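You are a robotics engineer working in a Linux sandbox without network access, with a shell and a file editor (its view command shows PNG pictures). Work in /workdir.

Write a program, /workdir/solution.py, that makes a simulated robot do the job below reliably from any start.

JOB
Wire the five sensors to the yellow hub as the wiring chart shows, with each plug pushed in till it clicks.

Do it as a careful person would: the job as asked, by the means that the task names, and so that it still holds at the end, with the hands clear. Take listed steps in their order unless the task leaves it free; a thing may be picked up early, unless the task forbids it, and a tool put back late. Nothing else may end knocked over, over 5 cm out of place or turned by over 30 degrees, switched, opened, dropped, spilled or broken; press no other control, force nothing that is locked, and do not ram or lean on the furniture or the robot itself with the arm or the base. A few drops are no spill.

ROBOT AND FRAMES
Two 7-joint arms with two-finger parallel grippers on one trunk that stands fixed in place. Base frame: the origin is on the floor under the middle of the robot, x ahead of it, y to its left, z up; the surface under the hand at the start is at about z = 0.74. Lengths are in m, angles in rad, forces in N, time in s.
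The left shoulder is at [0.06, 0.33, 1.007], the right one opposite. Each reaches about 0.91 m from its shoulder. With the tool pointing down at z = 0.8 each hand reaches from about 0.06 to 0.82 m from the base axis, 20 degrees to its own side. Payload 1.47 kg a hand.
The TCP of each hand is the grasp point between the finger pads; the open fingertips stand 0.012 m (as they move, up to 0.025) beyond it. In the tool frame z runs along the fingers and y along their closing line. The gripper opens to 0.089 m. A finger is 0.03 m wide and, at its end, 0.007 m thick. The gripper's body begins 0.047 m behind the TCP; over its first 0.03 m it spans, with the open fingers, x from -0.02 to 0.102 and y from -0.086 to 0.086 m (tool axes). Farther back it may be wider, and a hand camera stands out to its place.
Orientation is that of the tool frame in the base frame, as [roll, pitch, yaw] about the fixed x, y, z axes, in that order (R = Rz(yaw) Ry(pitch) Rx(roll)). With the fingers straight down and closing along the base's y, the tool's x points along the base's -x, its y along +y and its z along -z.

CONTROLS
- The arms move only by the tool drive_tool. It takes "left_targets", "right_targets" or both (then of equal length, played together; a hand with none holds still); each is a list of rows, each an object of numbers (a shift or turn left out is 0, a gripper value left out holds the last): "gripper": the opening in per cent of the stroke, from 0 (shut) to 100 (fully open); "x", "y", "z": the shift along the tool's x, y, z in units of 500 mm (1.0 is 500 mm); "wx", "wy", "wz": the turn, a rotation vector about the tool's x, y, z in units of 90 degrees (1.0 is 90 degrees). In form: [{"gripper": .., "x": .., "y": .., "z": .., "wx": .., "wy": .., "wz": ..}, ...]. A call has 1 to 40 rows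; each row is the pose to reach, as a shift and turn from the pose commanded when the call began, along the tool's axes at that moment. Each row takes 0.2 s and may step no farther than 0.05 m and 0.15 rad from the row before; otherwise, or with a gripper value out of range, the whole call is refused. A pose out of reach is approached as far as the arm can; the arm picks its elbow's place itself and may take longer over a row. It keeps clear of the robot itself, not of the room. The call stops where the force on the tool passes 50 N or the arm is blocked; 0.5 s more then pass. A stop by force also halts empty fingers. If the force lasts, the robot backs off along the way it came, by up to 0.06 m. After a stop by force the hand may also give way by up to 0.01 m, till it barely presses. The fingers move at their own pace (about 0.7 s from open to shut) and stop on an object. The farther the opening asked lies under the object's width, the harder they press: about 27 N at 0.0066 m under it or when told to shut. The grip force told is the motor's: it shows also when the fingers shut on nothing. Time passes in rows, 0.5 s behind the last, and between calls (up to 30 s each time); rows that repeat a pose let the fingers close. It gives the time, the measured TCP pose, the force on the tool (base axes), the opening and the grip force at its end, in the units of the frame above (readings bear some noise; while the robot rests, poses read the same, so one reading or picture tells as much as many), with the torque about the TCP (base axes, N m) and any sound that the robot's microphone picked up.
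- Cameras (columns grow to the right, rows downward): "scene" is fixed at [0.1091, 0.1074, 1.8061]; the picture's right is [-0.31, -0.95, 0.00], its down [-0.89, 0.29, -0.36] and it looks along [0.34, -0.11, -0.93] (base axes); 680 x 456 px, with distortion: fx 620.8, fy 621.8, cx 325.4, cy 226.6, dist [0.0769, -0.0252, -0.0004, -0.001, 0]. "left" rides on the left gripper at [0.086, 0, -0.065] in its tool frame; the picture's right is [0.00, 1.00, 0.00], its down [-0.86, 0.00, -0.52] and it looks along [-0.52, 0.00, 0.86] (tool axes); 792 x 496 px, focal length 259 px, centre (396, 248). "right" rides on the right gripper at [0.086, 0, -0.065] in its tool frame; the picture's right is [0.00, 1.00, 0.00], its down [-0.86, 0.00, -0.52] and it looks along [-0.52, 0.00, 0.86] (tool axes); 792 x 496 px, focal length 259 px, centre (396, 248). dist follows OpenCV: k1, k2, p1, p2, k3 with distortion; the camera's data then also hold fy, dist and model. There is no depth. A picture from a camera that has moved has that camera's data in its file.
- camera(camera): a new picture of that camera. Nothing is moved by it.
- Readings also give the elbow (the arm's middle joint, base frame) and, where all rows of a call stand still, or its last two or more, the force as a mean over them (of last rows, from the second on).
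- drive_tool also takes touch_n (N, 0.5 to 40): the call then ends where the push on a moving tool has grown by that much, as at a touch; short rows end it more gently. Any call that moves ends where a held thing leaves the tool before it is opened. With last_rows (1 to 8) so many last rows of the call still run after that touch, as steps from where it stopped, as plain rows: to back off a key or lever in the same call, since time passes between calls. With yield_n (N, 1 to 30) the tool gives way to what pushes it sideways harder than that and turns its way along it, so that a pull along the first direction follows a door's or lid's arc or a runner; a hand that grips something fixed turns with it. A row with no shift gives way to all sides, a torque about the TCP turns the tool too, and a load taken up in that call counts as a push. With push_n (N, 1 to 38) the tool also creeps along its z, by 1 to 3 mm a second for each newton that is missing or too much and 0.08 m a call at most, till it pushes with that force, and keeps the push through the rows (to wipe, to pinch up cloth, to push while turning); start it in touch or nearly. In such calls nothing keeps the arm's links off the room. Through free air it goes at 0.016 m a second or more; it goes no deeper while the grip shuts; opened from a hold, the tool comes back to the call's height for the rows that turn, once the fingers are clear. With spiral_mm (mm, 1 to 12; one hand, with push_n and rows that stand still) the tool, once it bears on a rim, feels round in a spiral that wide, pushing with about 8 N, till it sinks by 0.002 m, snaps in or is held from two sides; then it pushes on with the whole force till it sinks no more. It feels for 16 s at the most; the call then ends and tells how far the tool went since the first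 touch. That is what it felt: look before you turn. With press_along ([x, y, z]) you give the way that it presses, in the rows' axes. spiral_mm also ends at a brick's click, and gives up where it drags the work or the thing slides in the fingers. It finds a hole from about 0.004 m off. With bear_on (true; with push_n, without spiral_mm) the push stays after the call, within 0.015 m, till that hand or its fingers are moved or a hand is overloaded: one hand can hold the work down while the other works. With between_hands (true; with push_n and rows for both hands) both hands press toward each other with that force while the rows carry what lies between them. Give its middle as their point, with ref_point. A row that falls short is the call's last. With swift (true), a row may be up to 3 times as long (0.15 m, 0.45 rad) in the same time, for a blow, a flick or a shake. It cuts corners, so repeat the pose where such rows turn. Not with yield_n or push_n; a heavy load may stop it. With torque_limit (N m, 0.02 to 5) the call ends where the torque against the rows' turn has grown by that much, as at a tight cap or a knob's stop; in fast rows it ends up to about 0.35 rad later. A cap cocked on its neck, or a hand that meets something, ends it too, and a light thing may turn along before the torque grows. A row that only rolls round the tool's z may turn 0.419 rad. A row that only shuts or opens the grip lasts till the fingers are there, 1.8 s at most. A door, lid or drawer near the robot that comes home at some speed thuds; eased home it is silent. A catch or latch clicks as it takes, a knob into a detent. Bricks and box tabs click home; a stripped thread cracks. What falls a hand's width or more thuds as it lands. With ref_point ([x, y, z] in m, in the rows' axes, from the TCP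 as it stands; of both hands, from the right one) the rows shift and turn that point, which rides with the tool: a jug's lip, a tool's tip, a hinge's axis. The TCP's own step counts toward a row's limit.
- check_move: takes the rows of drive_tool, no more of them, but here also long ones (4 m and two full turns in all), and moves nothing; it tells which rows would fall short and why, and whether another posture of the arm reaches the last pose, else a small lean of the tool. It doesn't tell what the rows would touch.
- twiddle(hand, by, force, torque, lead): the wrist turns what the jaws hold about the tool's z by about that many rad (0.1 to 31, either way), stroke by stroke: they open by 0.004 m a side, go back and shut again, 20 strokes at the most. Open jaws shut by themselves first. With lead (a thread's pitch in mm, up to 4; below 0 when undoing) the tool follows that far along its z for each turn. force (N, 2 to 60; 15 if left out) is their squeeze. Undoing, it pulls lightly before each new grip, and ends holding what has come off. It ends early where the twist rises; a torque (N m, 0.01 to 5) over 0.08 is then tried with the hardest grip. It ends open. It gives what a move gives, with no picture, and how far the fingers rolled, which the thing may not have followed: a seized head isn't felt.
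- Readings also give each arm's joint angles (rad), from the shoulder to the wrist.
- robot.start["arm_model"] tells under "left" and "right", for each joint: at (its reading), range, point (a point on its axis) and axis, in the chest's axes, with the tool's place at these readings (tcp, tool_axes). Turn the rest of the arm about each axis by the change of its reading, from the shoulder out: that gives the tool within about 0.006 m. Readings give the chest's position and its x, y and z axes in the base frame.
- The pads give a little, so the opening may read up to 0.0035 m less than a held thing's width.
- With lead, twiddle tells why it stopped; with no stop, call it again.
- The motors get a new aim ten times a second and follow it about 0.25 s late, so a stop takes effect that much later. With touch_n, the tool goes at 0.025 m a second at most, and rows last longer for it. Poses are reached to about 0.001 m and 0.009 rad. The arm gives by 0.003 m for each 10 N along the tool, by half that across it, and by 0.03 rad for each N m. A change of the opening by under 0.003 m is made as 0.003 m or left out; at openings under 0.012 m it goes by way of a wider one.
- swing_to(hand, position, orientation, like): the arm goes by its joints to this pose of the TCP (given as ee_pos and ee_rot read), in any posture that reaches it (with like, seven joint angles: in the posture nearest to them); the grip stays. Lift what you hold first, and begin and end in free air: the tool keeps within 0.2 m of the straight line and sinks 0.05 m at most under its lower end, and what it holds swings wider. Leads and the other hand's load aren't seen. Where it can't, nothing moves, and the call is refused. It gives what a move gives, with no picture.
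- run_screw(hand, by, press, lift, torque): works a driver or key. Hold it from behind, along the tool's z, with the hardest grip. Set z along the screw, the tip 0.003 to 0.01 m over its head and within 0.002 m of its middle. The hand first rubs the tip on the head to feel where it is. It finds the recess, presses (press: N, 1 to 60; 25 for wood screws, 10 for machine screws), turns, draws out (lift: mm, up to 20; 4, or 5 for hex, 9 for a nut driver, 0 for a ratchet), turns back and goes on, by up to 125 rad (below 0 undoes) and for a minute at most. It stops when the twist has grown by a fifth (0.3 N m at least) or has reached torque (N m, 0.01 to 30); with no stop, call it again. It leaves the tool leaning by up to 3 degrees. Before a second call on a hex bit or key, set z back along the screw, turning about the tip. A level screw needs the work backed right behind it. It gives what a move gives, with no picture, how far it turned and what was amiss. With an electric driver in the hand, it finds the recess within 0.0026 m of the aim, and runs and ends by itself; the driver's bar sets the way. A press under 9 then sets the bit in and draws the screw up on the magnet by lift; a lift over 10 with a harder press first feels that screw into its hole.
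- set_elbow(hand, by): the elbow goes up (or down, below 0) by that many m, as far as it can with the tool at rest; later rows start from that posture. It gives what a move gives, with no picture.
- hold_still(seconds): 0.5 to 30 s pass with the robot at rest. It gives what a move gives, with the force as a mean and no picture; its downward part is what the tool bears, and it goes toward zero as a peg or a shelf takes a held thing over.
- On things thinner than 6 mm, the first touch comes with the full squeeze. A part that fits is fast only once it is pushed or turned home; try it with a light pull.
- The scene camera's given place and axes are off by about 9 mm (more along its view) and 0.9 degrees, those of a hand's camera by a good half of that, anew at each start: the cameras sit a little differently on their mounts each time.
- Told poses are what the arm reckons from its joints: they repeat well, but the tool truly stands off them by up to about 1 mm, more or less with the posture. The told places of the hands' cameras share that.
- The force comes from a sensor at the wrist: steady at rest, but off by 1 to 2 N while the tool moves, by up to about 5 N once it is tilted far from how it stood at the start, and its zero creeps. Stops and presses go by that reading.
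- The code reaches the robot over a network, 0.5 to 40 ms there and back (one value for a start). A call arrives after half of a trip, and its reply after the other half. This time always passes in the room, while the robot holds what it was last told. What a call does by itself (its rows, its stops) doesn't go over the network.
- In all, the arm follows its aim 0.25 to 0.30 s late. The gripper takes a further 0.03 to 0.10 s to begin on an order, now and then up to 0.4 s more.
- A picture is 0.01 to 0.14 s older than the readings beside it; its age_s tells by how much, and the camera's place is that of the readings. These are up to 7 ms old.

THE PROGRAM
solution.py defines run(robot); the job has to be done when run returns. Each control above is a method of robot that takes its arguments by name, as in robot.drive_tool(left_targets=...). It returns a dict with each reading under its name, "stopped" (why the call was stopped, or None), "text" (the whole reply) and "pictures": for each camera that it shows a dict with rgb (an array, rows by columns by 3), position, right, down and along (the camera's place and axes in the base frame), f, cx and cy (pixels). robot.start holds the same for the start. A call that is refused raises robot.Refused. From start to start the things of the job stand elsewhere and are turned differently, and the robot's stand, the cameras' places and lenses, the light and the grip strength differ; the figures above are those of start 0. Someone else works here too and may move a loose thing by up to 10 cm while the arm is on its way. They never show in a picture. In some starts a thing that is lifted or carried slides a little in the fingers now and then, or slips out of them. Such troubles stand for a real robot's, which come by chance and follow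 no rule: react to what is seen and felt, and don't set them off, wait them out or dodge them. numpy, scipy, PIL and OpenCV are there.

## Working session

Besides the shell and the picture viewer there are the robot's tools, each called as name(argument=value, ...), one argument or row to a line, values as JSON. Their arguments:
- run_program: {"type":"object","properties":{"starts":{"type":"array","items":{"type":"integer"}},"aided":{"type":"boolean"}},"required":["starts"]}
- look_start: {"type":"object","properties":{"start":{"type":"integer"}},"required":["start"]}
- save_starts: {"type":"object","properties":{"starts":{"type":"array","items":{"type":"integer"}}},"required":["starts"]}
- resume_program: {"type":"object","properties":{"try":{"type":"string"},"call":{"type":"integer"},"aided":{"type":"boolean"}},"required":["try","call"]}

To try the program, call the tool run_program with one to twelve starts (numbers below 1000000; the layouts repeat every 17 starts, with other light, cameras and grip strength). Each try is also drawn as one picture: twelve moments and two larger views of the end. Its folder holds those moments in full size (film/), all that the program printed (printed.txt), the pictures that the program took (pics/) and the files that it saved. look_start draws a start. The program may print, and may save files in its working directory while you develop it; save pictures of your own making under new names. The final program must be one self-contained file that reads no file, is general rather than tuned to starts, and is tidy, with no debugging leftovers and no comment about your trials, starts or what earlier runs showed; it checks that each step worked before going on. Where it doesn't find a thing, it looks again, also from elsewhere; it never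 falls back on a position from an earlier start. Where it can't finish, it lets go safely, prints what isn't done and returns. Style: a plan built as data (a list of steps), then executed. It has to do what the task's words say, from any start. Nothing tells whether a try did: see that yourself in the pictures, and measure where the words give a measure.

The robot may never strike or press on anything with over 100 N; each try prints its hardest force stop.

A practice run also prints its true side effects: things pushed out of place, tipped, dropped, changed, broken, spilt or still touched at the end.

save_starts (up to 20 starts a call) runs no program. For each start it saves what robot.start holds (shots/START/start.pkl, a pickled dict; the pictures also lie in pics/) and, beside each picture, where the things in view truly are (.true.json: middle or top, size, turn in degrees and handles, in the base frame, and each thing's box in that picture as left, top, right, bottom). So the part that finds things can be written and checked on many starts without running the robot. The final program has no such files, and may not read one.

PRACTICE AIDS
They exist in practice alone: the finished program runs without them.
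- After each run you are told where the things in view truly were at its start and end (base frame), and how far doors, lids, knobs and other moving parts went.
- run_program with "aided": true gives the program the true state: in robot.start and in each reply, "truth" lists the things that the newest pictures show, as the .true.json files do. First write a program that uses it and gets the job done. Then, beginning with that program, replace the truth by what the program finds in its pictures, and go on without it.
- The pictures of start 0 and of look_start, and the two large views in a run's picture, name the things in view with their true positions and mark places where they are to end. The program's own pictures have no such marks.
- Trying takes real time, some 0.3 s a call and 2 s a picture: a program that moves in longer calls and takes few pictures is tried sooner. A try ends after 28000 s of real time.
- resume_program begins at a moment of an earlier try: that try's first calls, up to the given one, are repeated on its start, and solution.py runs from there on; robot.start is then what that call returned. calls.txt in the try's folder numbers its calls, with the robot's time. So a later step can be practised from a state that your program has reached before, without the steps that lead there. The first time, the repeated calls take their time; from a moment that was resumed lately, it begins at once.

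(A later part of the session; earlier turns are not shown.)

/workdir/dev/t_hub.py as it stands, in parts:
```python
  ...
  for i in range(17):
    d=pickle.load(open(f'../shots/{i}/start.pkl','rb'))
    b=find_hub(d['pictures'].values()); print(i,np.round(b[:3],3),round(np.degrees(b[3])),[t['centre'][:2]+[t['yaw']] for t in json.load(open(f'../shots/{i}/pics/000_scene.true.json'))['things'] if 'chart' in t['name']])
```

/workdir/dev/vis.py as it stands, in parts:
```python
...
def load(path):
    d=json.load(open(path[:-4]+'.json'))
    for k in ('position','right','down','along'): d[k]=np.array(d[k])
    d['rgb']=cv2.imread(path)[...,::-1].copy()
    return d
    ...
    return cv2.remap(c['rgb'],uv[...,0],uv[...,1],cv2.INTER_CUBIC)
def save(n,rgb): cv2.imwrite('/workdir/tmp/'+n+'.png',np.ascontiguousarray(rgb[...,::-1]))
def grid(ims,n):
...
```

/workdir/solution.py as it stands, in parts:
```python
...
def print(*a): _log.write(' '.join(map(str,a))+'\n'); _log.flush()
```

View /workdir/start0/pics/000_scene.png

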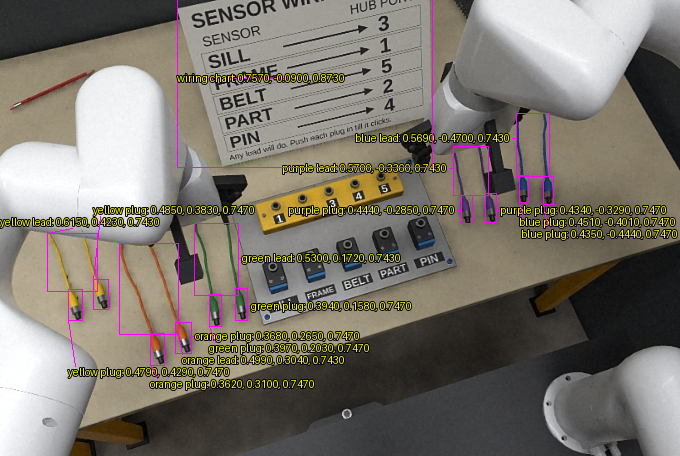

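```bash
cd /workdir/dev; cat > t_lay.py <<'E'
from vis import *
D=pickle.load(open('cal.pkl','rb'))
for i in range(17):
    T={}
    for n in ('scene','left','right'):
        for t in json.load(open(f'../shots/{i}/pics/000_{n}.true.json'))['things']:
            T[(t['name'],tuple(t['centre']))]=t
    b=D[i][0][:3]
    print(i,'hub',np.round(b[:2],3),'chart',[(t['centre'][:2],t['yaw']) for t in T.values() if 'chart' in t['name']])
    print('   ',' '.join(f"{t['name'][:2]}({t['centre'][0]:.2f},{t['centre'][1]:.2f},{(t['yaw']-90)%360:.0f})" for k,t in sorted(T.items()) if 'plug' in t['name']))
E
python3 t_lay.py; cat ../shots/0/pics/000_scene.true.json | head -60; python3 -c "
import pickle;d=pickle.load(open('../shots/0/start.pkl','rb'));print(d['arm_model']['left']);print(d.keys())"
```

```text
0 hub [ 0.545 -0.05 ] chart [([0.757, -0.09], -92.0)]
    bl(0.43,-0.44,159) bl(0.45,-0.40,159) gr(0.39,0.16,176) gr(0.40,0.20,176) or(0.36,0.31,187) or(0.37,0.27,187) pu(0.43,-0.33,167) pu(0.44,-0.28,167) ye(0.48,0.43,187) ye(0.48,0.38,187)
1 hub [0.595 0.001] chart []
    bl(0.39,-0.38,176) bl(0.39,-0.33,176) gr(0.47,0.23,172) gr(0.48,0.28,172) or(0.46,0.38,190) or(0.47,0.33,190) pu(0.52,-0.22,196) pu(0.54,-0.26,199) ye(0.38,0.45,198) ye(0.39,0.41,198)
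2 hub [ 0.595 -0.149] chart [([0.835, -0.219], -74.0)]
    bl(0.51,-0.54,161) bl(0.52,-0.50,161) gr(0.40,0.09,173) gr(0.40,0.13,173) or(0.41,0.24,202) or(0.42,0.20,202) pu(0.49,-0.43,158) pu(0.51,-0.39,158) ye(0.50,0.27,185) ye(0.50,0.22,185)
3 hub [0.695 0.001] chart []
    bl(0.51,-0.40,171) bl(0.51,-0.35,171) gr(0.63,0.33,182) gr(0.63,0.28,183) or(0.48,0.35,182) or(0.49,0.30,182) pu(0.52,-0.23,206) pu(0.54,-0.27,206) ye(0.54,0.49,196) ye(0.55,0.44,196)
4 hub [ 0.595 -0.   ] chart []
    bl(0.52,-0.31,198) bl(0.54,-0.35,199) gr(0.55,0.21,178) gr(0.55,0.26,178) or(0.40,0.32,171) or(0.41,0.37,171) pu(0.40,-0.25,165) pu(0.41,-0.21,165) ye(0.42,0.41,159) ye(0.44,0.46,159)
5 hub [ 0.596 -0.051] chart []
    bl(0.46,-0.39,218) bl(0.47,-0.42,215) gr(0.42,0.23,187) gr(0.42,0.19,188) or(0.48,0.29,192) or(0.48,0.25,190) pu(0.43,-0.29,193) pu(0.44,-0.32,192) ye(0.46,0.36,167) ye(0.47,0.39,170)
6 hub [0.696 0.001] chart []
    bl(0.48,-0.32,218) bl(0.51,-0.36,218) gr(0.50,0.27,196) gr(0.51,0.23,196) or(0.54,0.38,197) or(0.55,0.33,197) pu(0.59,-0.24,196) pu(0.60,-0.29,196) ye(0.55,0.50,181) ye(0.55,0.45,181)
7 hub [ 0.596 -0.001] chart []
    bl(0.42,-0.37,163) bl(0.43,-0.32,163) gr(0.45,0.29,193) gr(0.46,0.25,193) or(0.52,0.38,203) or(0.54,0.34,203) pu(0.47,-0.22,187) pu(0.48,-0.26,187) ye(0.42,0.42,141) ye(0.45,0.46,141)
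8 hub [ 0.695 -0.   ] chart []
    bl(0.56,-0.36,184) bl(0.56,-0.40,184) gr(0.63,0.28,182) gr(0.64,0.24,182) or(0.54,0.36,208) or(0.56,0.32,208) pu(0.62,-0.23,198) pu(0.64,-0.27,198) ye(0.60,0.43,199) ye(0.61,0.39,199)
9 hub [ 0.645 -0.099] chart []
    bl(0.55,-0.46,199) bl(0.57,-0.50,198) gr(0.55,0.16,14) gr(0.58,0.12,41) or(0.45,0.25,183) or(0.45,0.21,183) pu(0.54,-0.38,159) pu(0.55,-0.34,158) ye(0.44,0.35,183) ye(0.44,0.30,183)
10 hub [ 0.644 -0.151] chart [([0.878, -0.073], -73.0)]
    bl(0.44,-0.50,195) bl(0.47,-0.54,190) gr(0.46,0.14,193) gr(0.47,0.09,193) or(0.58,0.19,230) or(0.60,0.16,223) pu(0.55,-0.44,159) pu(0.57,-0.40,156) ye(0.48,0.31,184) ye(0.50,0.27,186)
11 hub [ 0.545 -0.049] chart []
    bl(0.36,-0.43,204) bl(0.38,-0.47,204) gr(0.38,0.17,148) gr(0.40,0.21,148) or(0.33,0.31,188) or(0.34,0.27,188) pu(0.44,-0.30,201) pu(0.45,-0.35,201) ye(0.45,0.45,212) ye(0.47,0.41,212)
12 hub [ 0.695 -0.1  ] chart []
    bl(0.50,-0.40,175) bl(0.50,-0.36,175) gr(0.48,0.11,179) gr(0.48,0.16,179) or(0.53,0.26,176) or(0.55,0.21,179) pu(0.57,-0.34,198) pu(0.58,-0.38,199) ye(0.56,0.34,153) ye(0.58,0.37,150)
13 hub [ 0.595 -0.099] chart []
    bl(0.49,-0.45,195) bl(0.51,-0.50,195) gr(0.51,0.17,197) gr(0.53,0.12,198) or(0.45,0.23,165) or(0.46,0.28,166) pu(0.46,-0.32,204) pu(0.48,-0.36,204) ye(0.49,0.35,165) ye(0.51,0.39,165)
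14 hub [ 0.733 -0.109] chart []
    bl(0.57,-0.48,188) bl(0.58,-0.52,188) gr(0.58,0.12,197) gr(0.59,0.07,196) or(0.67,0.18,148) or(0.70,0.22,146) pu(0.54,-0.43,176) pu(0.54,-0.38,176) ye(0.62,0.27,160) ye(0.64,0.31,158)
15 hub [ 0.694 -0.101] chart []
    bl(0.57,-0.44,171) bl(0.57,-0.48,171) gr(0.48,0.19,203) gr(0.50,0.14,203) or(0.59,0.20,161) or(0.61,0.25,161) pu(0.58,-0.38,149) pu(0.60,-0.35,143) ye(0.55,0.38,198) ye(0.56,0.33,198)
16 hub [ 0.596 -0.1  ] chart [([0.781, -0.064], -98.0)]
    bl(0.41,-0.40,189) bl(0.42,-0.45,189) gr(0.44,0.15,170) gr(0.45,0.19,170) or(0.51,0.20,177) or(0.52,0.25,177) pu(0.47,-0.33,214) pu(0.49,-0.37,214) ye(0.44,0.31,163) ye(0.45,0.35,163)
{"time_s": 0.0, "things": [{"name": "yellow lead", "centre": [0.615, 0.423, 0.743], "corners": [[0.508, 0.432, 0.747], [0.514, 0.387, 0.747], [0.707, 0.416, 0.742], [0.699, 0.449, 0.742]], "top_z": 0.747, "box": [47, 233, 97, 291]}, {"name": "yellow plug", "centre": [0.479, 0.429, 0.747], "size": [0.015, 0.015, 0.047], "yaw": -83.0, "tilt": 90, "foot_top_z": [0.74, 0.755], "box": [68, 289, 82, 320]}, {"name": "yellow plug", "centre": [0.485, 0.383, 0.747], "size": [0.015, 0.015, 0.047], "yaw": -83.0, "tilt": 90, "foot_top_z": [0.74, 0.755], "box": [93, 279, 108, 309]}, {"name": "orange lead", "centre": [0.499, 0.304, 0.743], "corners": [[0.392, 0.314, 0.747], [0.397, 0.268, 0.747], [0.591, 0.297, 0.742], [0.582, 0.33, 0.742]], "top_z": 0.747, "box": [119, 243, 178, 334]}, {"name": "orange plug", "centre": [0.362, 0.31, 0.747], "size": [0.015, 0.015, 0.047], "yaw": -83.0, "tilt": 90, "foot_top_z": [0.74, 0.755], "box": [150, 333, 164, 365]}, {"name": "orange plug", "centre": [0.368, 0.265, 0.747], "size": [0.015, 0.015, 0.047], "yaw": -83.0, "tilt": 90, "foot_top_z": [0.74, 0.755], "box": [175, 322, 191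, 353]}, {"name": "green lead", "centre": [0.53, 0.172, 0.743], "corners": [[0.424, 0.156, 0.747], [0.613, 0.145, 0.742], [0.618, 0.182, 0.742], [0.427, 0.201, 0.747]], "top_z": 0.747, "box": [194, 223, 238, 295]}, {"name": "green plug", "centre": [0.397, 0.203, 0.747], "size": [0.015, 0.015, 0.047], "yaw": -94.0, "tilt": 90, "foot_top_z": [0.74, 0.755], "box": [209, 294, 221, 326]}, {"name": "green plug", "centre": [0.394, 0.158, 0.747], "size": [0.015, 0.015, 0.047], "yaw": -94.0, "tilt": 90, "foot_top_z": [0.74, 0.755], "box": [235, 288, 247, 320]}, {"name": "purple lead", "centre": [0.57, -0.336, 0.743], "corners": [[0.463, -0.335, 0.747], [0.654, -0.374, 0.742], [0.657, -0.34, 0.742], [0.473, -0.291, 0.747]], "top_z": 0.747, "box": [453, 146, 488, 195]}, {"name": "purple plug", "centre": [0.444, -0.285, 0.747], "size": [0.015, 0.015, 0.047], "yaw": -103.0, "tilt": 90, "foot_top_z": [0.74, 0.755], "box": [461, 195, 472, 223]}, {"name": "purple plug", "centre": [0.434, -0.329, 0.747], "size": [0.015, 0.015, 0.047], "yaw": -103.0, "tilt": 90, "foot_top_z": [0.74, 0.755], "box": [485, 193, 496, 222]}, {"name": "blue lead", "centre": [0.569, -0.47, 0.743], "corners": [[0.462, -0.455, 0.747], [0.645, -0.516, 0.742], [0.655, -0.482, 0.742], [0.479, -0.412, 0.747]], "top_z": 0.747, "box": [516, 113, 549, 176]}, {"name": "blue plug", "centre": [0.451, -0.401, 0.747], "size": [0.015, 0.015, 0.047], "yaw": -111.0, "tilt": 90, "foot_top_z": [0.74, 0.755], "box": [519, 175, 528, 202]}, {"name": "blue plug", "centre": [0.435, -0.444, 0.747], "size": [0.015, 0.015, 0.047], "yaw": -111.0, "tilt": 90, "foot_top_z": [0.74, 0.755], "box": [543, 176, 553, 204]}, {"name": "wiring chart", "centre": [0.757, -0.09, 0.873], "size": [0.42, 0.193, 0.265], "yaw": -92.0, "tilt": 0, "foot_top_z":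 [0.74, 1.005], "box": [177, -12, 432, 167]}]}{'at': [0.67771, -0.28554, -0.24312, 2.00172, -0.06859, 1.41878, -2.68624], 'range': [[-3.05433, 3.05433], [-2.02458, 2.05949], [-3.05433, 3.05433], [-0.05236, 3.15905], [-3.05433, 3.05433], [-1.65806, 3.10669], [-3.05433, 3.05433]], 'point': [[0.06, 0.33, 0.0], [0.06, 0.33, 0.0], [-0.0043, 0.3817, 0.2811], [0.0417, 0.3609, 0.2955], [0.3588, 0.2119, 0.3197], [0.3588, 0.2119, 0.3197], [0.427, 0.1785, 0.2226]], 'axis': [[0.0, 0.0, -1.0], [0.627, 0.779, 0.0], [0.2194, -0.1766, -0.9595], [0.4287, 0.9009, -0.0678], [-0.8879, 0.434, 0.1525], [0.4391, 0.8984, 0.0], [0.0009, -0.0004, 1.0]], 'slides': [False, False, False, False, False, False, False], 'tcp': [0.4268, 0.1786, 0.0728], 'tool_axes': [[-1.0, -0.0007, 0.0009], [-0.0007, 1.0, 0.0004], [-0.0009, 0.0004, -1.0]]}
dict_keys(['stopped', 'text', 'clock', 'left_ee_pos', 'left_ee_rot', 'left_force', 'left_wrist_torque', 'left_width', 'left_gripper_force', 'left_joint angles', 'left_elbow', 'right_ee_pos', 'right_ee_rot', 'right_force', 'right_wrist_torque', 'right_width', 'right_gripper_force', 'right_joint angles', 'right_elbow', 'chest position', 'chest axes', 'pictures', 'arm_model'])
```

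```bash
mkdir -p /workdir/dev/src; cd /workdir/dev/src
cat > a_base.py <<'E'
"""Wire five sensors to the yellow hub as the wiring chart shows.

Every hand pose used here keeps the closing line level, so it is given by a place, a heading (where
the hand camera stands, seen from the fingers) and a lean (fingers toward the camera's side if > 0).
"""
from dataclasses import dataclass, field

import cv2
import numpy as np
from scipy.ndimage import gaussian_filter1d
from scipy.optimize import least_squares, linear_sum_assignment
from scipy.spatial.transform import Rotation

UP = np.array([0.0, 0.0, 1.0])
TABLE = 0.74

# The plug, measured from its tip.
PLUG_RADIUS = 0.0075
PLUG_LENGTH = 0.059
SEATED_DEPTH = 0.012

# The board in its own frame: the origin lies under the middle port, x points away from the robot.
ROW = np.arange(2.0, -3.0, -1.0)
SOCKETS = np.array([(-0.1097, 0.068 * k, 0.788) for k in ROW] + [(0.0, 0.05 * k, 0.7835) for k in ROW])
LABELS = np.array([(-0.1685, 0.068 * k, 0.7487) for k in ROW] + [(-0.0228, 0.05 * k, 0.7746) for k in ROW])
LABEL_HALVES = [(0.009, 0.0265)] * 5 + [(0.009, 0.0095)] * 5
PLATE = (-0.194, 0.035, -0.18, 0.18, 0.7485)
HUB = (-0.038, 0.016, -0.133, 0.133, 0.775)
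SENSORS = [(-0.146, -0.095, y - 0.016, y + 0.016, 0.781) for y in SOCKETS[:5, 1]]

# The hand in its tool frame.
STROKE = 0.089
FINGER_END = 0.0253
FINGER_HALF = 0.015


class Trouble(Exception):
    """A move or a check did not work out."""


def unit(v):
    v = np.asarray(v, float)
    return v / np.linalg.norm(v, axis=-1, keepdims=True)


def turn(vector):
    return Rotation.from_rotvec(vector).as_matrix()


def wrap(angle):
    return (angle + np.pi) % (2 * np.pi) - np.pi


def level(heading):
    """The level unit vector of a heading."""
    return np.stack([np.cos(heading), np.sin(heading), np.zeros_like(heading)], -1)


def bearing(v):
    return np.arctan2(v[..., 1], v[..., 0])


def frame(heading, lean):
    """The tool's axes as columns."""
    heading, lean = np.broadcast_arrays(np.asarray(heading, float), np.asarray(lean, float))
    ahead, s, c = level(heading), np.sin(lean)[..., None], np.cos(lean)[..., None]
    x, z = c * ahead + s * UP, s * ahead - c * UP
    return np.stack([x, np.cross(z, x), z], -1)


def angles(axes):
    """Heading and lean of the tool's axes."""
    return wrap(bearing(axes[..., 1]) + np.pi / 2), np.arctan2(axes[..., 2, 0], -axes[..., 2, 2])


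def apply(axes, v):
    return np.einsum("...ij,...j->...i", axes, v)


def grid(*ranges):
    return np.stack(np.meshgrid(*ranges, indexing="ij"), -1).reshape(-1, len(ranges))


def spread(low, high, step):
    return np.linspace(low, high, int(np.ceil((high - low) / step)) + 1)


E
cat > b_arm.py <<'E'
# ---------------------------------------------------------------- arms

class Chain:
    """Kinematics of one arm, for many postures at once."""

    REST = np.array([0.5, 0.3, -0.3, 1.7, 0.0, 1.3, 0.0])
    STIFFNESS = np.array([0.3, 0.1, 0.6, 0.0, 0.3, 0.05, 0.0])
    MARGIN = np.array([0.4, 0.4, 0.4, 0.7, 0.4, 0.4, 0.45])

    def __init__(self, start, side):
        model = start["arm_model"][side]
        chest, origin = np.array(start["chest axes"], float).T, np.array(start["chest position"], float)
        self.at = np.array(model["at"])
        self.low, self.high = np.array(model["range"]).T
        self.points = np.array(model["point"]) @ chest.T + origin
        self.axes = unit(np.array(model["axis"]) @ chest.T)
        self.tcp = chest @ model["tcp"] + origin
        self.tool = Rotation.from_matrix(chest @ np.array(model["tool_axes"]).T).as_matrix()
        self.skew = np.array([np.cross(np.eye(3), axis) for axis in self.axes])

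    def forward(self, q):
        """Tool place, tool axes, joint places and joint axes."""
        d = np.atleast_2d(q) - self.at
        rot, shift = np.tile(np.eye(3), (len(d), 1, 1)), np.zeros((len(d), 3))
        points, axes = np.empty((2, len(d), 7, 3))
        s, c = np.sin(d)[..., None, None], 1 - np.cos(d)[..., None, None]
        for i, skew in enumerate(self.skew):
            points[:, i], axes[:, i] = rot @ self.points[i] + shift, rot @ self.axes[i]
            rot = rot @ (np.eye(3) + s[:, i] * skew + c[:, i] * (skew @ skew))
            shift = points[:, i] - rot @ self.points[i]
        return rot @ self.tcp + shift, rot @ self.tool, points, axes

    def excess(self, q):
        return np.maximum(q - self.high + self.MARGIN, 0) + np.minimum(q - self.low - self.MARGIN, 0)

    def solve(self, places, axes, seeds, rounds=32):
        """Postures that reach the poses, and their strain (infinite where a pose is out of reach)."""
        q = np.array(np.broadcast_to(seeds, (len(places), 7)), float)
        for k in range(rounds):
            tcp, tool, points, hinges = self.forward(q)
            twist = Rotation.from_matrix(axes @ tool.transpose(0, 2, 1)).as_rotvec()
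            miss = np.hstack([places - tcp, 0.2 * twist])
            columns = np.concatenate([np.cross(hinges, tcp[:, None] - points), 0.2 * hinges], 2)
            jacobian = columns.transpose(0, 2, 1)
            pull = (0.4 * self.STIFFNESS * (self.REST - q) - self.excess(q)) * (k < rounds - 6)
            rest = (miss - apply(jacobian, pull))[..., None]
            step = pull + (columns @ np.linalg.solve(jacobian @ columns + 2e-4 * np.eye(6), rest))[..., 0]
            step *= np.minimum(1, 0.4 / (np.abs(step).max(1, keepdims=True) + 1e-9))
            q = np.clip(q + step, self.low + 0.08, self.high - 0.08)
        strain = (self.STIFFNESS * (q - self.REST) ** 2 + 12 * self.excess(q) ** 2).sum(1)
        return q, np.where(np.linalg.norm(miss, axis=1) < 0.001, strain, np.inf)

    def postures(self, places, axes):
        """Two postures a pose, one for each way round that the wrist may roll: index, posture, strain."""
        index = np.repeat(np.arange(len(places)), 2)
        seeds = np.tile(self.REST, (len(index), 1))
        seeds[:, 6] = np.tile([-2.2, 2.2], len(places))
        q, strain = self.solve(places[index], axes[index], seeds)
        keep = np.isfinite(strain)
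        keep[1::2] &= ~keep[::2] | (np.abs(q[1::2] - q[::2]).max(1) > 0.5)
        return index[keep], q[keep], strain[keep]

    def yaw_between(self, a, b):
        """How far the heading turns on the way from one posture to another."""
        headings = np.unwrap(angles(self.forward(np.linspace(a, b, 16))[1])[0])
        return headings[-1] - headings[0]


class Arm:
    """One arm with its gripper."""

    def __init__(self, robot, side, readings):
        self.robot, self.side, self.readings = robot, side, readings
        self.sign = 1 if side == "left" else -1
        self.chain = Chain(robot.start, side)
        self.sounds = []

    def read(self, name):
        return np.array(self.readings[f"{self.side}_{name}"], float)

    @property
    def place(self):
        return self.read("ee_pos")

    @property
    def axes(self):
        return Rotation.from_euler("xyz", self.read("ee_rot")).as_matrix()

    @property
    def joints(self):
        return self.read("joint angles")

    def call(self, control, **arguments):
        try:
            reply = getattr(self.robot, control)(**arguments)
        except self.robot.Refused as refusal:
            raise Trouble(f"{control} was refused: {refusal}") from None
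        self.readings.update(reply)
        self.sounds.append(str(reply.get("heard") or ""))
        return reply

    def send(self, rows, **options):
        return self.call("drive_tool", **{f"{self.side}_targets": rows}, **options)

    def drive(self, *poses, step=0.04, swivel=0.13, opening=None, **options):
        """Go through (place, axes) poses in straight lines. Returns why it stopped early, or None."""
        path, place, axes = [], self.place, self.axes
        for goal, goal_axes in poses:
            twist = Rotation.from_matrix(axes.T @ goal_axes).as_rotvec()
            count = int(max(np.linalg.norm(goal - place) / step, np.linalg.norm(twist) / swivel)) + 1
            path += [(place + (goal - place) * t, axes @ turn(twist * t)) for t in np.arange(1, count + 1) / count]
            place, axes = goal, goal_axes
        for first in range(0, len(path), 40):
            origin, inverse = self.place, self.axes.T
            rows = []
            for place, axes in path[first:first + 40]:
                twist = Rotation.from_matrix(inverse @ axes).as_rotvec()
                values = np.r_[inverse @ (place - origin) / 0.5, twist / (np.pi / 2)]
                rows.append(dict(zip(("x", "y", "z", "wx", "wy", "wz"), values.tolist())))
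            if opening is not None:
                rows[0]["gripper"] = 100 * opening / STROKE
            stopped = self.send(rows, **options)["stopped"]
            if stopped:
                return stopped
        return None

    def go(self, *poses, **options):
        """Like drive, but the last pose has to be reached."""
        stopped = self.drive(*poses, **options)
        if np.linalg.norm(self.place - poses[-1][0]) > 0.006:
            raise Trouble(f"the {self.side} hand fell short ({stopped})")

    def shift(self, by, **options):
        return self.drive((self.place + by, self.axes), **options)

    def swing(self, q):
        (place,), (axes,), _, _ = self.chain.forward(q)
        self.call("swing_to", hand=self.side, position=place.tolist(), like=q.tolist(),
                  orientation=Rotation.from_matrix(axes).as_euler("xyz").tolist())
        if np.linalg.norm(self.place - place) > 0.015:
            raise Trouble(f"the {self.side} arm did not finish its swing")

    def grip(self, opening):
        self.send([{"gripper": 100 * opening / STROKE}])

    @property
    def holds_plug(self):
        return 0.011 < self.read("width") < 0.0175


E
cat > ../t_reach.py <<'E'
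import pickle,time
for f in ('a_base','b_arm'): exec(open(f'src/{f}.py').read())
np.set_printoptions(linewidth=220,suppress=True,precision=2)
st=pickle.load(open('../shots/0/start.pkl','rb'))
C=Chain(st,'left')
H=np.radians(np.arange(0,360,20))
def show(p,lean):
    t=time.time()
    i,q,s=C.postures(np.tile(p,(len(H),1)),frame(H,np.radians(lean)))
    print(p,lean,' '.join(f"{np.degrees(H[k]):.0f}:{x:.1f}{'+' if j[6]>0 else '-'}" for k,j,x in zip(i,q,s)))
for p in ((0.4,0.25,0.745),(0.5,0.25,0.745),(0.6,0.25,0.745),(0.6,0.12,0.745),(0.7,0.2,0.745),(0.5,0.45,.745)): show(p,60)
for p in ((0.435,0.09,0.83),(0.545,0.05,.83),(0.6,-0.1,.83),(0.695,0,.83),(0.695,-0.1,.83),(0.745,-0.05,.83),(0.745,-0.1,.83)): show(p,-30)
for p in ((0.35,0.3,0.765),(0.5,0.25,0.765),(0.7,0.22,.765),(.6,.07,.765)): show(p,0)
E
cd ..; time python3 t_reach.py
```

```text
(0.4, 0.25, 0.745) 60 20:1.9+ 60:1.2+ 80:0.5+ 100:0.2+ 120:0.2+ 140:0.3+ 160:0.6+ 180:1.7- 180:1.2+ 200:1.3- 220:1.1- 240:1.1- 260:1.5- 280:2.1- 300:1.3-
(0.5, 0.25, 0.745) 60 20:3.2- 40:1.8+ 60:0.6+ 80:0.3+ 100:0.1+ 120:0.1+ 140:0.2+ 160:0.7+ 180:1.8- 200:0.9- 220:0.6- 240:0.5- 260:0.7- 280:1.0- 300:1.6- 300:1.1+ 320:2.6- 340:4.4-
(0.6, 0.25, 0.745) 60 0:4.5+ 20:3.0- 20:2.5+ 40:1.0+ 60:0.4+ 80:0.2+ 100:0.2+ 240:0.4- 260:0.5- 280:0.7- 300:1.0- 300:1.1+ 320:1.7- 320:4.1+ 340:2.7-
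(0.6, 0.12, 0.745) 60 0:3.4- 0:2.6+ 20:0.9- 20:1.3+ 40:0.6+ 60:0.3+ 80:0.2+ 240:0.4- 260:0.5- 280:0.8- 300:1.3- 300:0.7+ 320:2.1- 320:4.7+
(0.7, 0.2, 0.745) 60 0:3.6- 0:2.8+ 20:0.7- 20:1.5+ 40:0.6+ 60:0.3+ 80:0.2+ 260:0.6- 280:0.7- 300:1.0- 300:1.0+ 320:1.6- 320:0.6+ 340:2.6-
(0.5, 0.45, 0.745) 60 0:3.1- 40:2.8- 60:2.2+ 80:0.6+ 100:0.2+ 120:0.1+ 140:0.1+ 160:0.1+ 180:0.5+ 200:1.9+ 220:1.4- 240:0.9- 260:0.8- 280:0.8- 300:1.1- 300:2.2+ 320:1.5- 320:1.5+ 340:2.1-
(0.435, 0.09, 0.83) -30 0:0.0+ 20:0.1+ 40:0.1+ 60:0.2+ 80:0.3+ 100:0.4+ 120:3.4- 120:0.7+ 140:0.9+ 160:0.8- 180:0.6- 200:0.4- 220:0.3- 240:0.2- 260:0.1- 280:0.1- 300:0.0- 320:0.0- 340:0.0+
(0.545, 0.05, 0.83) -30 0:0.1+ 20:0.1+ 40:0.1+ 60:0.2+ 80:0.2+ 100:0.3+ 120:0.4+ 140:1.5- 140:0.3+ 160:0.1- 160:0.9+ 180:0.3- 200:0.2- 220:0.2- 240:0.1- 260:0.1- 280:0.1- 300:0.1- 320:0.1- 340:0.1+
(0.6, -0.1, 0.83) -30 60:0.2+ 80:0.2+ 100:0.2+ 120:0.2+ 140:0.9- 140:0.4+ 160:0.1- 180:0.2- 200:0.2- 220:0.2- 240:0.2-
(0.695, 0, 0.83) -30 80:0.2+ 100:0.2+ 120:0.2+ 140:0.2+ 160:0.4- 160:1.1+ 180:0.1- 200:0.1- 220:0.1- 240:0.2-
(0.695, -0.1, 0.83) -30 100:0.2+ 120:0.2+ 140:2.1- 140:0.3+ 160:0.2- 180:0.1- 200:0.1-
(0.745, -0.05, 0.83) -30 100:0.2+ 120:0.2+ 140:0.2+ 160:0.6- 180:0.1- 200:0.1-
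(0.745, -0.1, 0.83) -30 120:0.2+ 140:0.4+ 160:0.5- 180:0.1-
(0.35, 0.3, 0.765) 0 0:2.2+ 20:2.2+ 40:2.2+ 60:2.2+ 80:2.2+ 100:2.2+ 120:2.2+ 140:2.2+ 160:3.5+ 180:3.4- 200:2.2- 220:2.2- 240:2.2- 260:2.2- 280:2.2- 300:2.2- 320:2.2- 340:2.2-
(0.5, 0.25, 0.765) 0 0:0.0+ 20:0.0+ 40:0.0+ 60:0.0+ 80:0.0+ 100:0.0+ 120:0.0+ 140:0.0+ 160:0.4+ 180:1.5- 180:1.7+ 200:0.1- 220:0.0- 240:0.0- 260:0.0- 280:0.0- 300:0.0- 320:0.0- 340:0.0-
(0.7, 0.22, 0.765) 0 0:0.1+ 20:0.1+ 40:0.1+ 60:0.1+ 80:0.1+ 100:0.1+ 120:0.1+ 140:0.1+ 160:0.4+ 180:1.3- 200:0.2- 220:0.1- 240:0.1- 260:0.1- 280:0.1- 300:0.1- 320:0.1- 340:0.1-
(0.6, 0.07, 0.765) 0 0:0.0+ 20:0.0+ 40:0.0+ 60:0.0+ 80:0.0+ 100:0.0+ 120:0.0+ 140:0.2+ 160:1.4- 160:1.4+ 180:0.2- 200:0.0- 220:0.0- 240:0.0- 260:0.0- 280:0.0- 300:0.0- 320:0.0- 340:0.0-
real	0m0.588s
user	0m0.648s
sys	0m0.048s
```

```bash
cd /workdir/dev/src
python3 - <<'E'
s=open('b_arm.py').read()
s=s.replace("    MARGIN = np.array([0.4, 0.4, 0.4, 0.7, 0.4, 0.4, 0.45])\n","    MARGIN_LOW = np.array([0.4, 0.4, 0.4, 0.7, 0.4, 0.4, 0.45])\n    MARGIN_HIGH = np.array([0.4, 0.4, 0.4, 0.4, 0.4, 0.4, 0.45])\n")
s=s.replace("np.maximum(q - self.high + self.MARGIN, 0) + np.minimum(q - self.low - self.MARGIN, 0)","q - np.clip(q, self.low + self.MARGIN_LOW, self.high - self.MARGIN_HIGH)")
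open('b_arm.py','w').write(s)
E
cat > c_world.py <<'E'
# ---------------------------------------------------------------- the things

@dataclass(eq=False)
class Plug:
    """Where a plug's tip is and which way it points."""
    tip: np.ndarray
    way: np.ndarray
    colour: np.ndarray = None

    def at(self, s):
        return self.tip - np.asarray(s)[..., None] * self.way

    @property
    def middle(self):
        return self.at(0.028)

    def balls(self):
        return np.column_stack([self.at(spread(0.004, 0.05, 0.008)), np.full(7, PLUG_RADIUS)])


@dataclass(eq=False)
class Lead:
    """A lead: its loose plugs as last seen, and the sockets that it is in."""
    colour: np.ndarray
    loose: list
    sockets: list = field(default_factory=list)


@dataclass
class Board:
    x: float
    y: float
    yaw: float

    def world(self, points):
        return np.asarray(points) @ turn(self.yaw * UP).T + [self.x, self.y, 0]

    def local(self, points):
        return (np.asarray(points) - [self.x, self.y, 0]) @ turn(self.yaw * UP)

    def socket(self, index):
        return self.world(SOCKETS[index])

    def balls(self):
        """The board's top faces and sockets as rows of x, y, z and radius."""
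        tops = [grid(spread(x0, x1, 0.016), spread(y0, y1, 0.016), [z]) for x0, x1, y0, y1, z in [PLATE, HUB] + SENSORS]
        tops = np.vstack(tops)
        return np.vstack([np.column_stack([self.world(tops), np.zeros(len(tops))]),
                          np.column_stack([self.world(SOCKETS - 0.006 * UP), np.full(10, 0.007)])])

    def gap(self, points):
        """How far points lie from the plate, seen from above."""
        xy = self.local(points)[..., :2]
        return np.linalg.norm(xy - np.clip(xy, PLATE[0:4:2], PLATE[1:4:2]), axis=-1)


def hand_boxes(opening):
    """The hand as boxes (low and high corners) in the half y > 0 of its tool frame."""
    h = opening / 2
    return np.array([
        [(-FINGER_HALF, h, 0.0), (FINGER_HALF, h + 0.009, FINGER_END)],
        [(-FINGER_HALF, h, -0.02), (FINGER_HALF, h + 0.017, 0.0)],
        [(-0.018, -1, -0.035), (0.018, h + 0.032, -0.02)],
        [(-0.022, -1, -0.08), (0.022, 0.055 + 0.7 * h, -0.035)],
        [(-0.038, -1, -0.15), (0.038, 0.055, -0.08)],
        [(-0.060, -1, -0.14), (0.0, 0.03, -0.095)],
        [(0.070, -1, -0.082), (0.102, 0.02, -0.049)],
        [(0.030, -1, -0.125), (0.092, 0.015, -0.075)],
        [(-0.048, -1, -0.29), (0.048, 0.055, -0.15)]])


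def clearance(places, axes, opening, balls, reach=0.06):
    """The gap between the hand at each pose and the nearest of the balls, up to reach."""
    boxes = hand_boxes(opening).astype(np.float32)
    gaps = np.full(len(places), reach)
    for i, (place, tool) in enumerate(zip(places, axes)):
        local = ((balls[:, :3] - place) @ tool).astype(np.float32)
        local[:, 1] = np.abs(local[:, 1])
        near = (local < [0.102 + reach, 0.09 + reach, FINGER_END + reach]).all(1) & (local[:, 0] > -0.06 - reach)
        if near.any():
            local = local[near, None]
            distance = np.linalg.norm(local - np.clip(local, boxes[:, 0], boxes[:, 1]), axis=2).min(1)
            gaps[i] = min(reach, (distance - balls[near, 3]).min())
    return gaps


def arm_clearance(chain, q, balls):
    """The gap between forearm and wrist in each posture and the table or the nearest of the balls."""
    points = chain.forward(q)[2]
    along = np.linspace(0, 1, 6)[:, None]
    bones = points[:, None, 3] * (1 - along) + points[:, None, 5] * along
    gaps = bones[..., 2].min(1) - TABLE
    high = balls[balls[:, 2] > TABLE + 0.06, :3]
    if len(high):
        gaps = np.minimum(gaps, np.linalg.norm(bones[:, :, None] - high, axis=3).min((1, 2)))
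    return gaps - 0.065


E
cat > e_plan.py <<'E'
# ---------------------------------------------------------------- choosing grasps

SLANT = np.radians(60)
GRASP_OPENING = 0.032
RELEASE_OPENING = 0.026
HOVER = 0.045


def slanted_pose(plug):
    """The grasp from behind that lets the plug go into an upright socket: a finger corner by the table."""
    axes = frame(bearing(plug.way), SLANT)
    corner = plug.at(0.032) - 0.0065 * UP
    return corner - apply(axes, np.array([-FINGER_HALF, 0, FINGER_END])), axes


def upright_pose(plug, flipped):
    """The grasp from straight above, with the camera at the plug's tip or, flipped, at its cable."""
    return plug.at(0.028) + (FINGER_END - 0.0055) * UP, frame(bearing(plug.way) + np.pi * flipped, 0.0)


def in_tool(plug, place, axes):
    return Plug((plug.tip - place) @ axes, plug.way @ axes, plug.colour)


def seat_pose(held, tip, heading):
    """The pose that stands a held plug upright with its tip at the given place."""
    axes = frame(heading, np.arctan2(held.way[2], held.way[0]) - np.pi / 2)
    return tip - apply(axes, held.tip), axes


FLAT_PLUG = Plug(np.zeros(3), level(0.0))
USUAL_HOLD = in_tool(FLAT_PLUG, *slanted_pose(FLAT_PLUG))


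def crowding(gaps, least, ample):
    """A cost that grows as gaps shrink below ample, and is infinite below least."""
    return np.where(gaps < least, np.inf, np.clip((ample - gaps) / (ample - least), 0, None) ** 2)


@dataclass
class Choices:
    """Postures with their costs, and which of the poses asked for each one reaches."""
    index: np.ndarray
    q: np.ndarray
    cost: np.ndarray

    def __len__(self):
        return len(self.cost)


def choices(arm, places, axes, costs, balls):
    usable = np.flatnonzero(np.isfinite(costs))
    if not len(usable):
        return Choices(usable, np.zeros((0, 7)), np.zeros(0))
    index, q, strain = arm.chain.postures(places[usable], axes[usable])
    cost = costs[usable[index]] + strain + crowding(arm_clearance(arm.chain, q, balls), 0.005, 0.04)
    keep = cost < 4
    return Choices(usable[index[keep]], q[keep], cost[keep])


HEADINGS = np.radians(np.arange(0.0, 360.0, 10.0))


def seatings(arm, socket, held, balls):
    """Postures over a socket from which the held plug can be pushed home."""
    places, axes = seat_pose(held, socket - SEATED_DEPTH * UP, HEADINGS)
    costs = 2 * crowding(clearance(places, axes, RELEASE_OPENING, balls), 0.002, 0.015)
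    return choices(arm, places + 0.03 * UP, axes, costs, balls)


def effort(a, b):
    """The cost of going from each of the postures a to each of the postures b."""
    return 0.25 * np.abs(a[:, None, 6] - b[:, 6]) + 0.1 * np.abs(a[:, None, :6] - b[:, :6]).sum(2)


def slanted_grasps(arm, plugs, seats, balls):
    """Slanted grasps of any of the plugs; their costs include the best seating that may follow."""
    places, axes = slanted_pose(plugs)
    costs = crowding(clearance(places, axes, GRASP_OPENING, balls), 0.003, 0.012)
    found = choices(arm, places, axes, costs if len(seats) else costs + np.inf, balls)
    if len(found):
        found.cost += (effort(found.q, seats.q) + seats.cost).min(1)
    return found


E
cat > f_steps.py <<'E'
# ---------------------------------------------------------------- the work

class Cell:
    """The robot with what it knows of the things."""

    def __init__(self, robot):
        self.robot = robot
        self.readings = dict(robot.start)
        self.arms = [Arm(robot, side, self.readings) for side in ("left", "right")]
        self.board = None
        self.chart = np.zeros((0, 4))
        self.leads = []

    def obstacles(self, but=None):
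        plugs = [plug for lead in self.leads for plug in lead.loose if plug is not but]
        plugs += [Plug(self.board.socket(s) - SEATED_DEPTH * UP, -UP) for lead in self.leads for s in lead.sockets]
        return np.vstack([self.board.balls(), self.chart] + [plug.balls() for plug in plugs])

    def rest_posture(self, arm):
        place = np.array([[0.36, 0.42 * arm.sign, 1.08]])
        return arm.chain.solve(place, frame([0.0], 0.0), arm.chain.REST)[0][0]

    def travel(self, arm, q):
        """Swing the empty hand to a posture, by a way that stays high."""
        other = self.arms[arm is self.arms[0]]
        if other.place[1] * other.sign < 0.38 or other.place[2] < 1.0:
            self.park(other)
        self.swing_high(arm, q)

    def park(self, arm):
        self.swing_high(arm, self.rest_posture(arm))

    def swing_high(self, arm, q):
        (place,), (axes,), _, _ = arm.chain.forward(q)
        height = 0.96
        if arm.place[2] < height - 0.01:
            arm.drive((arm.place + (height - arm.place[2]) * UP, arm.axes))
        above, strain = arm.chain.solve((place + max(0, height - place[2]) * UP)[None], axes[None], q)
        arm.swing(above[0])
        if place[2] < height:
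            arm.go((place, axes))

    def carry(self, arm, held, q, goal, height):
        """Bring the held plug to a pose, its tip no lower than height on the way, turning as the joints allow."""
        (heading, lean), (last_heading, last_lean) = angles(arm.axes), angles(goal[1])
        yaw = arm.chain.yaw_between(arm.joints, q)
        yaw += wrap(last_heading - heading - yaw)
        start, end = arm.place + arm.axes @ held.middle, goal[0] + goal[1] @ held.middle
        poses = []
        for t in np.linspace(0, 1, int(max(abs(yaw) / 0.5, np.linalg.norm(end - start) / 0.1)) + 3):
            axes = frame(heading + yaw * t, lean + (last_lean - lean) * t)
            place = start + (end - start) * t - axes @ held.middle
            place[2] = max(place[2], height - (axes @ held.tip)[2])
            poses.append((place, axes))
        arm.go(*poses, goal, step=0.03)

    def stages(self, lead, plug):
        """Places and ways on the table beside the board where the plug might be laid, with their costs."""
        x, y, heading = grid(spread(-0.17, 0.0, 0.045), np.outer([1, -1], spread(0.23, 0.39, 0.04)).ravel(), HEADINGS[::2]).T
        middle, way = self.board.world(np.column_stack([x, y, np.full(len(x), TABLE + PLUG_RADIUS)])), level(heading)
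        cost = 4 * np.linalg.norm(middle - plug.middle, axis=1) + 0.6 * np.abs(wrap(heading - bearing(plug.way)))
        others = np.vstack([p.balls() for other in self.leads for p in other.loose if p is not plug] + [np.zeros((1, 4))])
        cost += crowding(np.linalg.norm(middle[:, None] - others[:, :3], axis=2).min(1), 0.04, 0.06)
        for socket in lead.sockets:
            cost += crowding(0.32 - np.linalg.norm((middle - 0.08 * way - self.board.socket(socket))[:, :2], axis=1), 0, 0.1)
        keep = cost < 4
        return Plug((middle + 0.028 * way)[keep], way[keep]), cost[keep]

    def best_grasp(self, plug, socket):
        balls, best = self.obstacles(but=plug), (np.inf, None, None)
        for arm in self.arms:
            seats = seatings(arm, self.board.socket(socket), USUAL_HOLD, balls)
            found = slanted_grasps(arm, Plug(plug.tip[None], plug.way[None]), seats, balls)
            if len(found) and found.cost.min() < best[0]:
                best = found.cost.min(), arm, found.q[found.cost.argmin()]
        return best

    def best_shift(self, lead, plug, socket):
        balls, best = self.obstacles(but=plug), (np.inf,)
        stages, stage_cost = self.stages(lead, plug)
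        for taker in self.arms:
            seats = seatings(taker, self.board.socket(socket), USUAL_HOLD, balls)
            takes = slanted_grasps(taker, stages, seats, balls)
            takes.cost += stage_cost[takes.index]
            for k in np.argsort(takes.cost)[:12]:
                stage = Plug(stages.tip[takes.index[k]], stages.way[takes.index[k]])
                for arm, flipped in [(arm, flipped) for arm in self.arms for flipped in (False, True)]:
                    cost = takes.cost[k] + 0.5 * flipped + 1.0 * (arm is not taker)
                    if cost > best[0]:
                        continue
                    places, axes = map(np.array, zip(upright_pose(plug, flipped), upright_pose(stage, flipped)))
                    found = choices(arm, places, axes, crowding(clearance(places, axes, GRASP_OPENING, balls), 0.001, 0.006), balls)
                    for a in np.flatnonzero(found.index == 0):
                        for b in np.flatnonzero(found.index == 1):
                            total = cost + found.cost[a] + found.cost[b] + effort(found.q[[a]], found.q[[b]])[0, 0]
                            if total < best[0]:
                                best = total, arm, flipped, found.q[a], found.q[b], stage
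        return best

    def shift(self, lead, plug, arm, flipped, q_from, q_to, stage):
        place, axes = upright_pose(plug, flipped)
        self.travel(arm, arm.chain.solve((place + 0.1 * UP)[None], axes[None], q_from)[0][0])
        self.look(arm, 'above')
        arm.go((place + 0.02 * UP, axes), opening=GRASP_OPENING)
        arm.go((place, axes), step=0.006)
        arm.grip(0)
        held = in_tool(plug, arm.place, arm.axes)
        place, axes = upright_pose(stage, flipped)
        self.carry(arm, held, q_to, (place + 0.02 * UP, axes), TABLE + 0.035)
        arm.go((place, axes), step=0.006)
        self.note('set down', lead)
        arm.grip(GRASP_OPENING)
        self.note('opened', lead)
        arm.shift(0.08 * UP)
        self.note('lifted', lead)
        self.look(arm, 'left it')

    def take(self, lead, plug, arm, q):
        place, axes = slanted_pose(plug)
        back = place - 0.05 * axes[:, 2] + 0.04 * UP
        self.travel(arm, arm.chain.solve(back[None], axes[None], q)[0][0])
        self.look(arm, 'behind')
        arm.go((place + 0.018 * UP, axes), opening=GRASP_OPENING)
        arm.go((place, axes), step=0.006)
        arm.grip(0)
        self.note('gripped', lead)
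        if not arm.holds_plug:
            raise Trouble('no plug in hand')
        return self.held(arm, lead)

    def insert(self, lead, plug, arm, held, socket):
        top = self.board.socket(socket)
        seats = seatings(arm, top, held, self.obstacles(but=plug))
        k = (effort(arm.joints[None], seats.q)[0] + seats.cost).argmin()
        heading = HEADINGS[seats.index[k]]
        self.carry(arm, held, seats.q[k], seat_pose(held, top + HOVER * UP, heading), 0.85 if lead.sockets else 0.81)
        self.look(arm, 'hover')
        held = self.held(arm, lead)
        arm.go(seat_pose(held, top + 0.012 * UP, heading), step=0.015)
        arm.go(seat_pose(held, top + 0.002 * UP, heading), step=0.005)
        self.note('over', lead)
        reply = arm.send([{}] * 5, push_n=20, spiral_mm=5, press_along=(-UP @ arm.axes).tolist(), ref_point=held.tip.tolist())
        self.note('pushed ' + str(reply.get('heard')), lead)
        arm.grip(RELEASE_OPENING)
        arm.shift(0.02 * UP - 0.05 * arm.axes[:, 2], step=0.02)
        self.look(arm, 'seated')
        if 'snap' not in str(reply.get('heard')):
            raise Trouble('no click')
        lead.sockets.append(socket)

    def plug_in(self, lead, socket):
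        for attempt in range(5):
            self.find(lead)
            options = [(self.best_grasp(plug, socket), plug) for plug in lead.loose]
            (cost, arm, q), plug = min(options, key=lambda o: o[0][0])
            self.note(f'direct cost {cost:.2f}', lead)
            if cost < 4:
                held = self.take(lead, plug, arm, q)
                return self.insert(lead, plug, arm, held, socket)
            plug = min(lead.loose, key=lambda p: self.board.gap(p.middle))
            cost, *how = self.best_shift(lead, plug, socket)
            self.note(f'shift cost {cost:.2f} {how[1:2]} {how[-1:]}', lead)
            if not how:
                raise Trouble('no way to shift')
            self.shift(lead, plug, *how)
        raise Trouble('too many shifts')


E
cat > z_exp.py <<'E'
import time, pickle, traceback
np.set_printoptions(linewidth=220,suppress=True,precision=3)
_log=open('log.txt','w')
def log(*a): _log.write(' '.join(map(str,a))+'\n'); _log.flush()
def projd(c,P):
    q=np.asarray(P,float)-c['position']; z=q@c['along']; z=np.where(z>0.01,z,np.nan)
    x,y=(q@c['right'])/z,(q@c['down'])/z
    return np.stack([c['cx']+c['f']*x,c['cy']+c.get('fy',c['f'])*y],-1)
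BOARDS={0:(.545,-.05),1:(.595,0),2:(.595,-.15),3:(.695,0),4:(.595,0),5:(.595,-.05),6:(.695,0),7:(.595,0),8:(.695,0),9:(.645,-.1),10:(.645,-.15),11:(.545,-.05),12:(.695,-.1),13:(.595,-.1),14:(.745,-.1),15:(.695,-.1),16:(.595,-.1)}
KEY={0:(.39,.16),1:(.47,.23),2:(.40,.09),3:(.63,.28),4:(.55,.21),5:(.42,.19),6:(.51,.23),7:(.46,.25),8:(.64,.24),9:(.58,.12),10:(.47,.09),11:(.38,.17),12:(.48,.11),13:(.53,.12),14:(.59,.07),15:(.50,.14),16:(.44,.15)}
def true_plug(t):
    y=np.radians(t['yaw']-90); k=np.radians(t['tilt']); way=np.array([np.cos(y)*np.sin(k),np.sin(y)*np.sin(k),-np.cos(k)])
    return Plug(np.array(t['centre'])+0.0235*way,way,t['name'].split()[0])
class Exp(Cell):
    n=0
    def truth(s,col): return [t for t in s.readings['truth'] if t['name']==col+' plug']
    def note(s,tag,lead):
        log(f"t={s.readings['clock']} wall={time.time()-s.t0:.0f}",tag,lead.colour,[(t['centre'],round((t['yaw']-90)%360),t['tilt']) for t in s.truth(lead.colour)])
    def look(s,arm,tag):
        rep=s.robot.camera(camera=arm.side); s.n+=1
        if 'truth' in rep: s.readings['truth']=rep['truth']
        log('  pic',s.n,tag,arm.side,'q',np.round(arm.joints,2),'F',arm.read('force'))
        pickle.dump((tag,arm.side,{k:v for k,v in rep['pictures'][arm.side].items() if k!='rgb'},{k:v for k,v in s.readings.items() if k not in('pictures','text','arm_model')}),open(f'snap{s.n:03d}.pkl','wb'))
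    def find(s,lead):
        for l in s.leads:
            T=s.truth(l.colour)
            P=[true_plug(t) for t in T if not(t['tilt']<15 and t['centre'][2]>0.78)]
            if len(P)==2-len(l.sockets): l.loose=P
            elif l is lead: log('truth incomplete',T)
    def held(s,arm,lead):
        P=min((true_plug(t) for t in s.truth(lead.colour)),key=lambda p:np.linalg.norm(p.middle-arm.place))
        h=in_tool(P,arm.place,arm.axes); log('   held',h.tip*1e3,h.way,'usual',USUAL_HOLD.tip*1e3)
        return USUAL_HOLD
def run(robot):
    c=Exp(robot); c.t0=time.time()
    for a in c.arms: c.park(a); c.look(a,'park')
    G=[t['centre'][:2] for t in c.truth('green')]
    k=min(KEY,key=lambda k:min(np.linalg.norm(np.array(g)-KEY[k]) for g in G))
    c.board=Board(BOARDS[k][0]-0.0005,BOARDS[k][1],0.0); log('layout',k)
    c.chart=np.column_stack([c.board.world(grid([0.13,0.2],spread(-0.25,0.25,0.03),spread(0.75,0.9,0.03))),np.zeros(2*18*6)])
    c.leads=[Lead(n,[]) for n in('green','orange','yellow','purple','blue')]
    g,o,y,p,b=c.leads
    for lead,ss in ((g,(6,3)),(o,(5,1)),(p,(9,2)),(y,(0,7)),(b,(4,8))):
        for s in ss:
            try: c.plug_in(lead,s)
            except Trouble as e:
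                log('TROUBLE',e)
                for a in c.arms: a.grip(0.03); c.park(a)
                break
        for a in c.arms: c.park(a)
        robot.camera(camera='scene')
E
cat > ../build.sh <<'E'
#!/bin/bash
# usage: build.sh tail.py  -> /workdir/solution.py
cd /workdir/dev/src; cat [a-g]_*.py "$@" > /workdir/solution.py; python3 -m py_compile /workdir/solution.py && wc -l /workdir/solution.py; rm -rf /workdir/__pycache__
E
chmod +x ../build.sh; ../build.sh z_exp.py
cd ..; cat > t_dry.py <<'E'
import pickle,json,time,os
os.chdir('/workdir/tmp')
exec(open('/workdir/solution.py').read())
class R: pass
for i in range(17):
    r=R(); r.start=pickle.load(open(f'../shots/{i}/start.pkl','rb'))
    T={}
    for n in ('scene','left','right'):
        for t in json.load(open(f'../shots/{i}/pics/000_{n}.true.json'))['things']: T[(t['name'],tuple(t['centre']))]=t
    r.start['truth']=list(T.values())
    c=Exp(r); c.board=Board(*BOARDS[i],0.)
    c.chart=np.column_stack([c.board.world(grid([0.13,0.2],spread(-0.25,0.25,0.03),spread(0.75,0.9,0.03))),np.zeros(2*18*6)])
    c.leads=[Lead(n,[]) for n in('green','orange','yellow','purple','blue')]; c.find(None)
    out=[]; t=time.time()
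    for l,s in zip(c.leads,(6,5,0,9,4)):
        d=min(c.best_grasp(p,s)[0] for p in l.loose)
        if d<4: out.append(f'D{d:.1f}')
        else:
            p=min(l.loose,key=lambda p:c.board.gap(p.middle)); b=c.best_shift(l,p,s)
            out.append(f'S{b[0]:.1f}'+(f'({b[1].side[0]}{int(b[2])} {np.degrees(bearing(b[5].way))%360:.0f} {np.linalg.norm(b[5].middle-p.middle):.2f})' if len(b)>1 else ''))
        l.loose=[]
    print(i,*out,f'{time.time()-t:.1f}s')
E
python3 t_dry.py
```

```text
640 /workdir/solution.pyTraceback (most recent call last):
  File "/workdir/dev/t_dry.py", line 12, in <module>
    c.chart=np.column_stack([c.board.world(grid([0.13,0.2],spread(-0.25,0.25,0.03),spread(0.75,0.9,0.03))),np.zeros(2*18*6)])
            ~~~~~~~~~~~~~~~^^^^^^^^^^^^^^^^^^^^^^^^^^^^^^^^^^^^^^^^^^^^^^^^^^^^^^^^^^^^^^^^^^^^^^^^^^^^^^^^^^^^^^^^^^^^^^^^^^
    return _nx.concatenate(arrays, 1)
           ~~~~~~~~~~~~~~~^^^^^^^^^^^
ValueError: all the input array dimensions except for the concatenation axis must match exactly, but along dimension 0, the array at index 0 has size 252 and the array at index 1 has size 216
```

```bash
cd /workdir/dev; sed -i 's/np.zeros(2\*18\*6)/np.zeros(252)/' t_dry.py src/z_exp.py; ./build.sh z_exp.py; python3 t_dry.py; wc -l src/*
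```

```text
640 /workdir/solution.py
0 S3.4(l0 220 0.11) D2.1 D2.2 D2.8 D2.3 1.1s
1 S2.8(l1 220 0.07) D2.2 D1.7 S2.6(r1 240 0.11) D1.7 1.6s
2 D1.3 D1.8 D2.6 D2.9 S2.6(r0 180 0.10) 1.4s
3 S2.6(l1 220 0.07) D2.1 S2.6(l1 160 0.06) S2.4(r0 240 0.15) S2.4(r1 220 0.04) 2.9s
4 S2.9(l1 220 0.08) D1.5 D1.2 D2.2 S1.9(r0 200 0.11) 1.5s
5 D2.4 D2.9 Sinf Sinf Sinf 3.3s
6 D1.8 S2.4(l1 140 0.04) S2.0(l0 160 0.07) S2.7(r0 240 0.15) D1.1 2.1s
7 D2.6 S2.3(l1 220 0.03) D1.1 S2.8(r1 140 0.08) D2.3 1.6s
8 S2.6(l1 220 0.07) S1.9(l0 220 0.05) S2.8(l1 240 0.06) S2.4(r0 220 0.13) S2.1(r0 220 0.04) 2.9s
9 D1.8 D2.3 D2.0 S2.7(r1 120 0.05) S1.5(r0 200 0.08) 1.9s
10 D1.3 D1.8 D2.6 S3.0(r1 180 0.10) D1.1 1.3s
11 S2.4(l1 120 0.12) D2.0 D2.9 S2.2(r0 200 0.09) D1.3 1.6s
12 D1.9 S2.2(l1 200 0.05) S1.5(l0 140 0.06) S2.0(r0 200 0.16) D2.5 2.0s
13 D1.5 D1.9 D1.5 S1.9(r0 220 0.10) D2.0 1.0s
14 Sinf S2.4(l0 80 0.10) S2.0(l0 120 0.05) S2.8(r1 120 0.06) S1.8(r0 220 0.03) 3.1s
15 D1.3 S2.2(l0 120 0.09) S2.6(l1 220 0.09) S2.0(r0 140 0.08) S2.4(r0 200 0.05) 2.8s
16 S2.3(l1 200 0.03) S2.3(l1 200 0.03) D1.5 S2.1(r0 240 0.13) D1.3 2.0s
   87 src/a_base.py
  151 src/b_arm.py
   98 src/c_world.py
   85 src/e_plan.py
  168 src/f_steps.py
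   51 src/z_exp.py
  640 total
```

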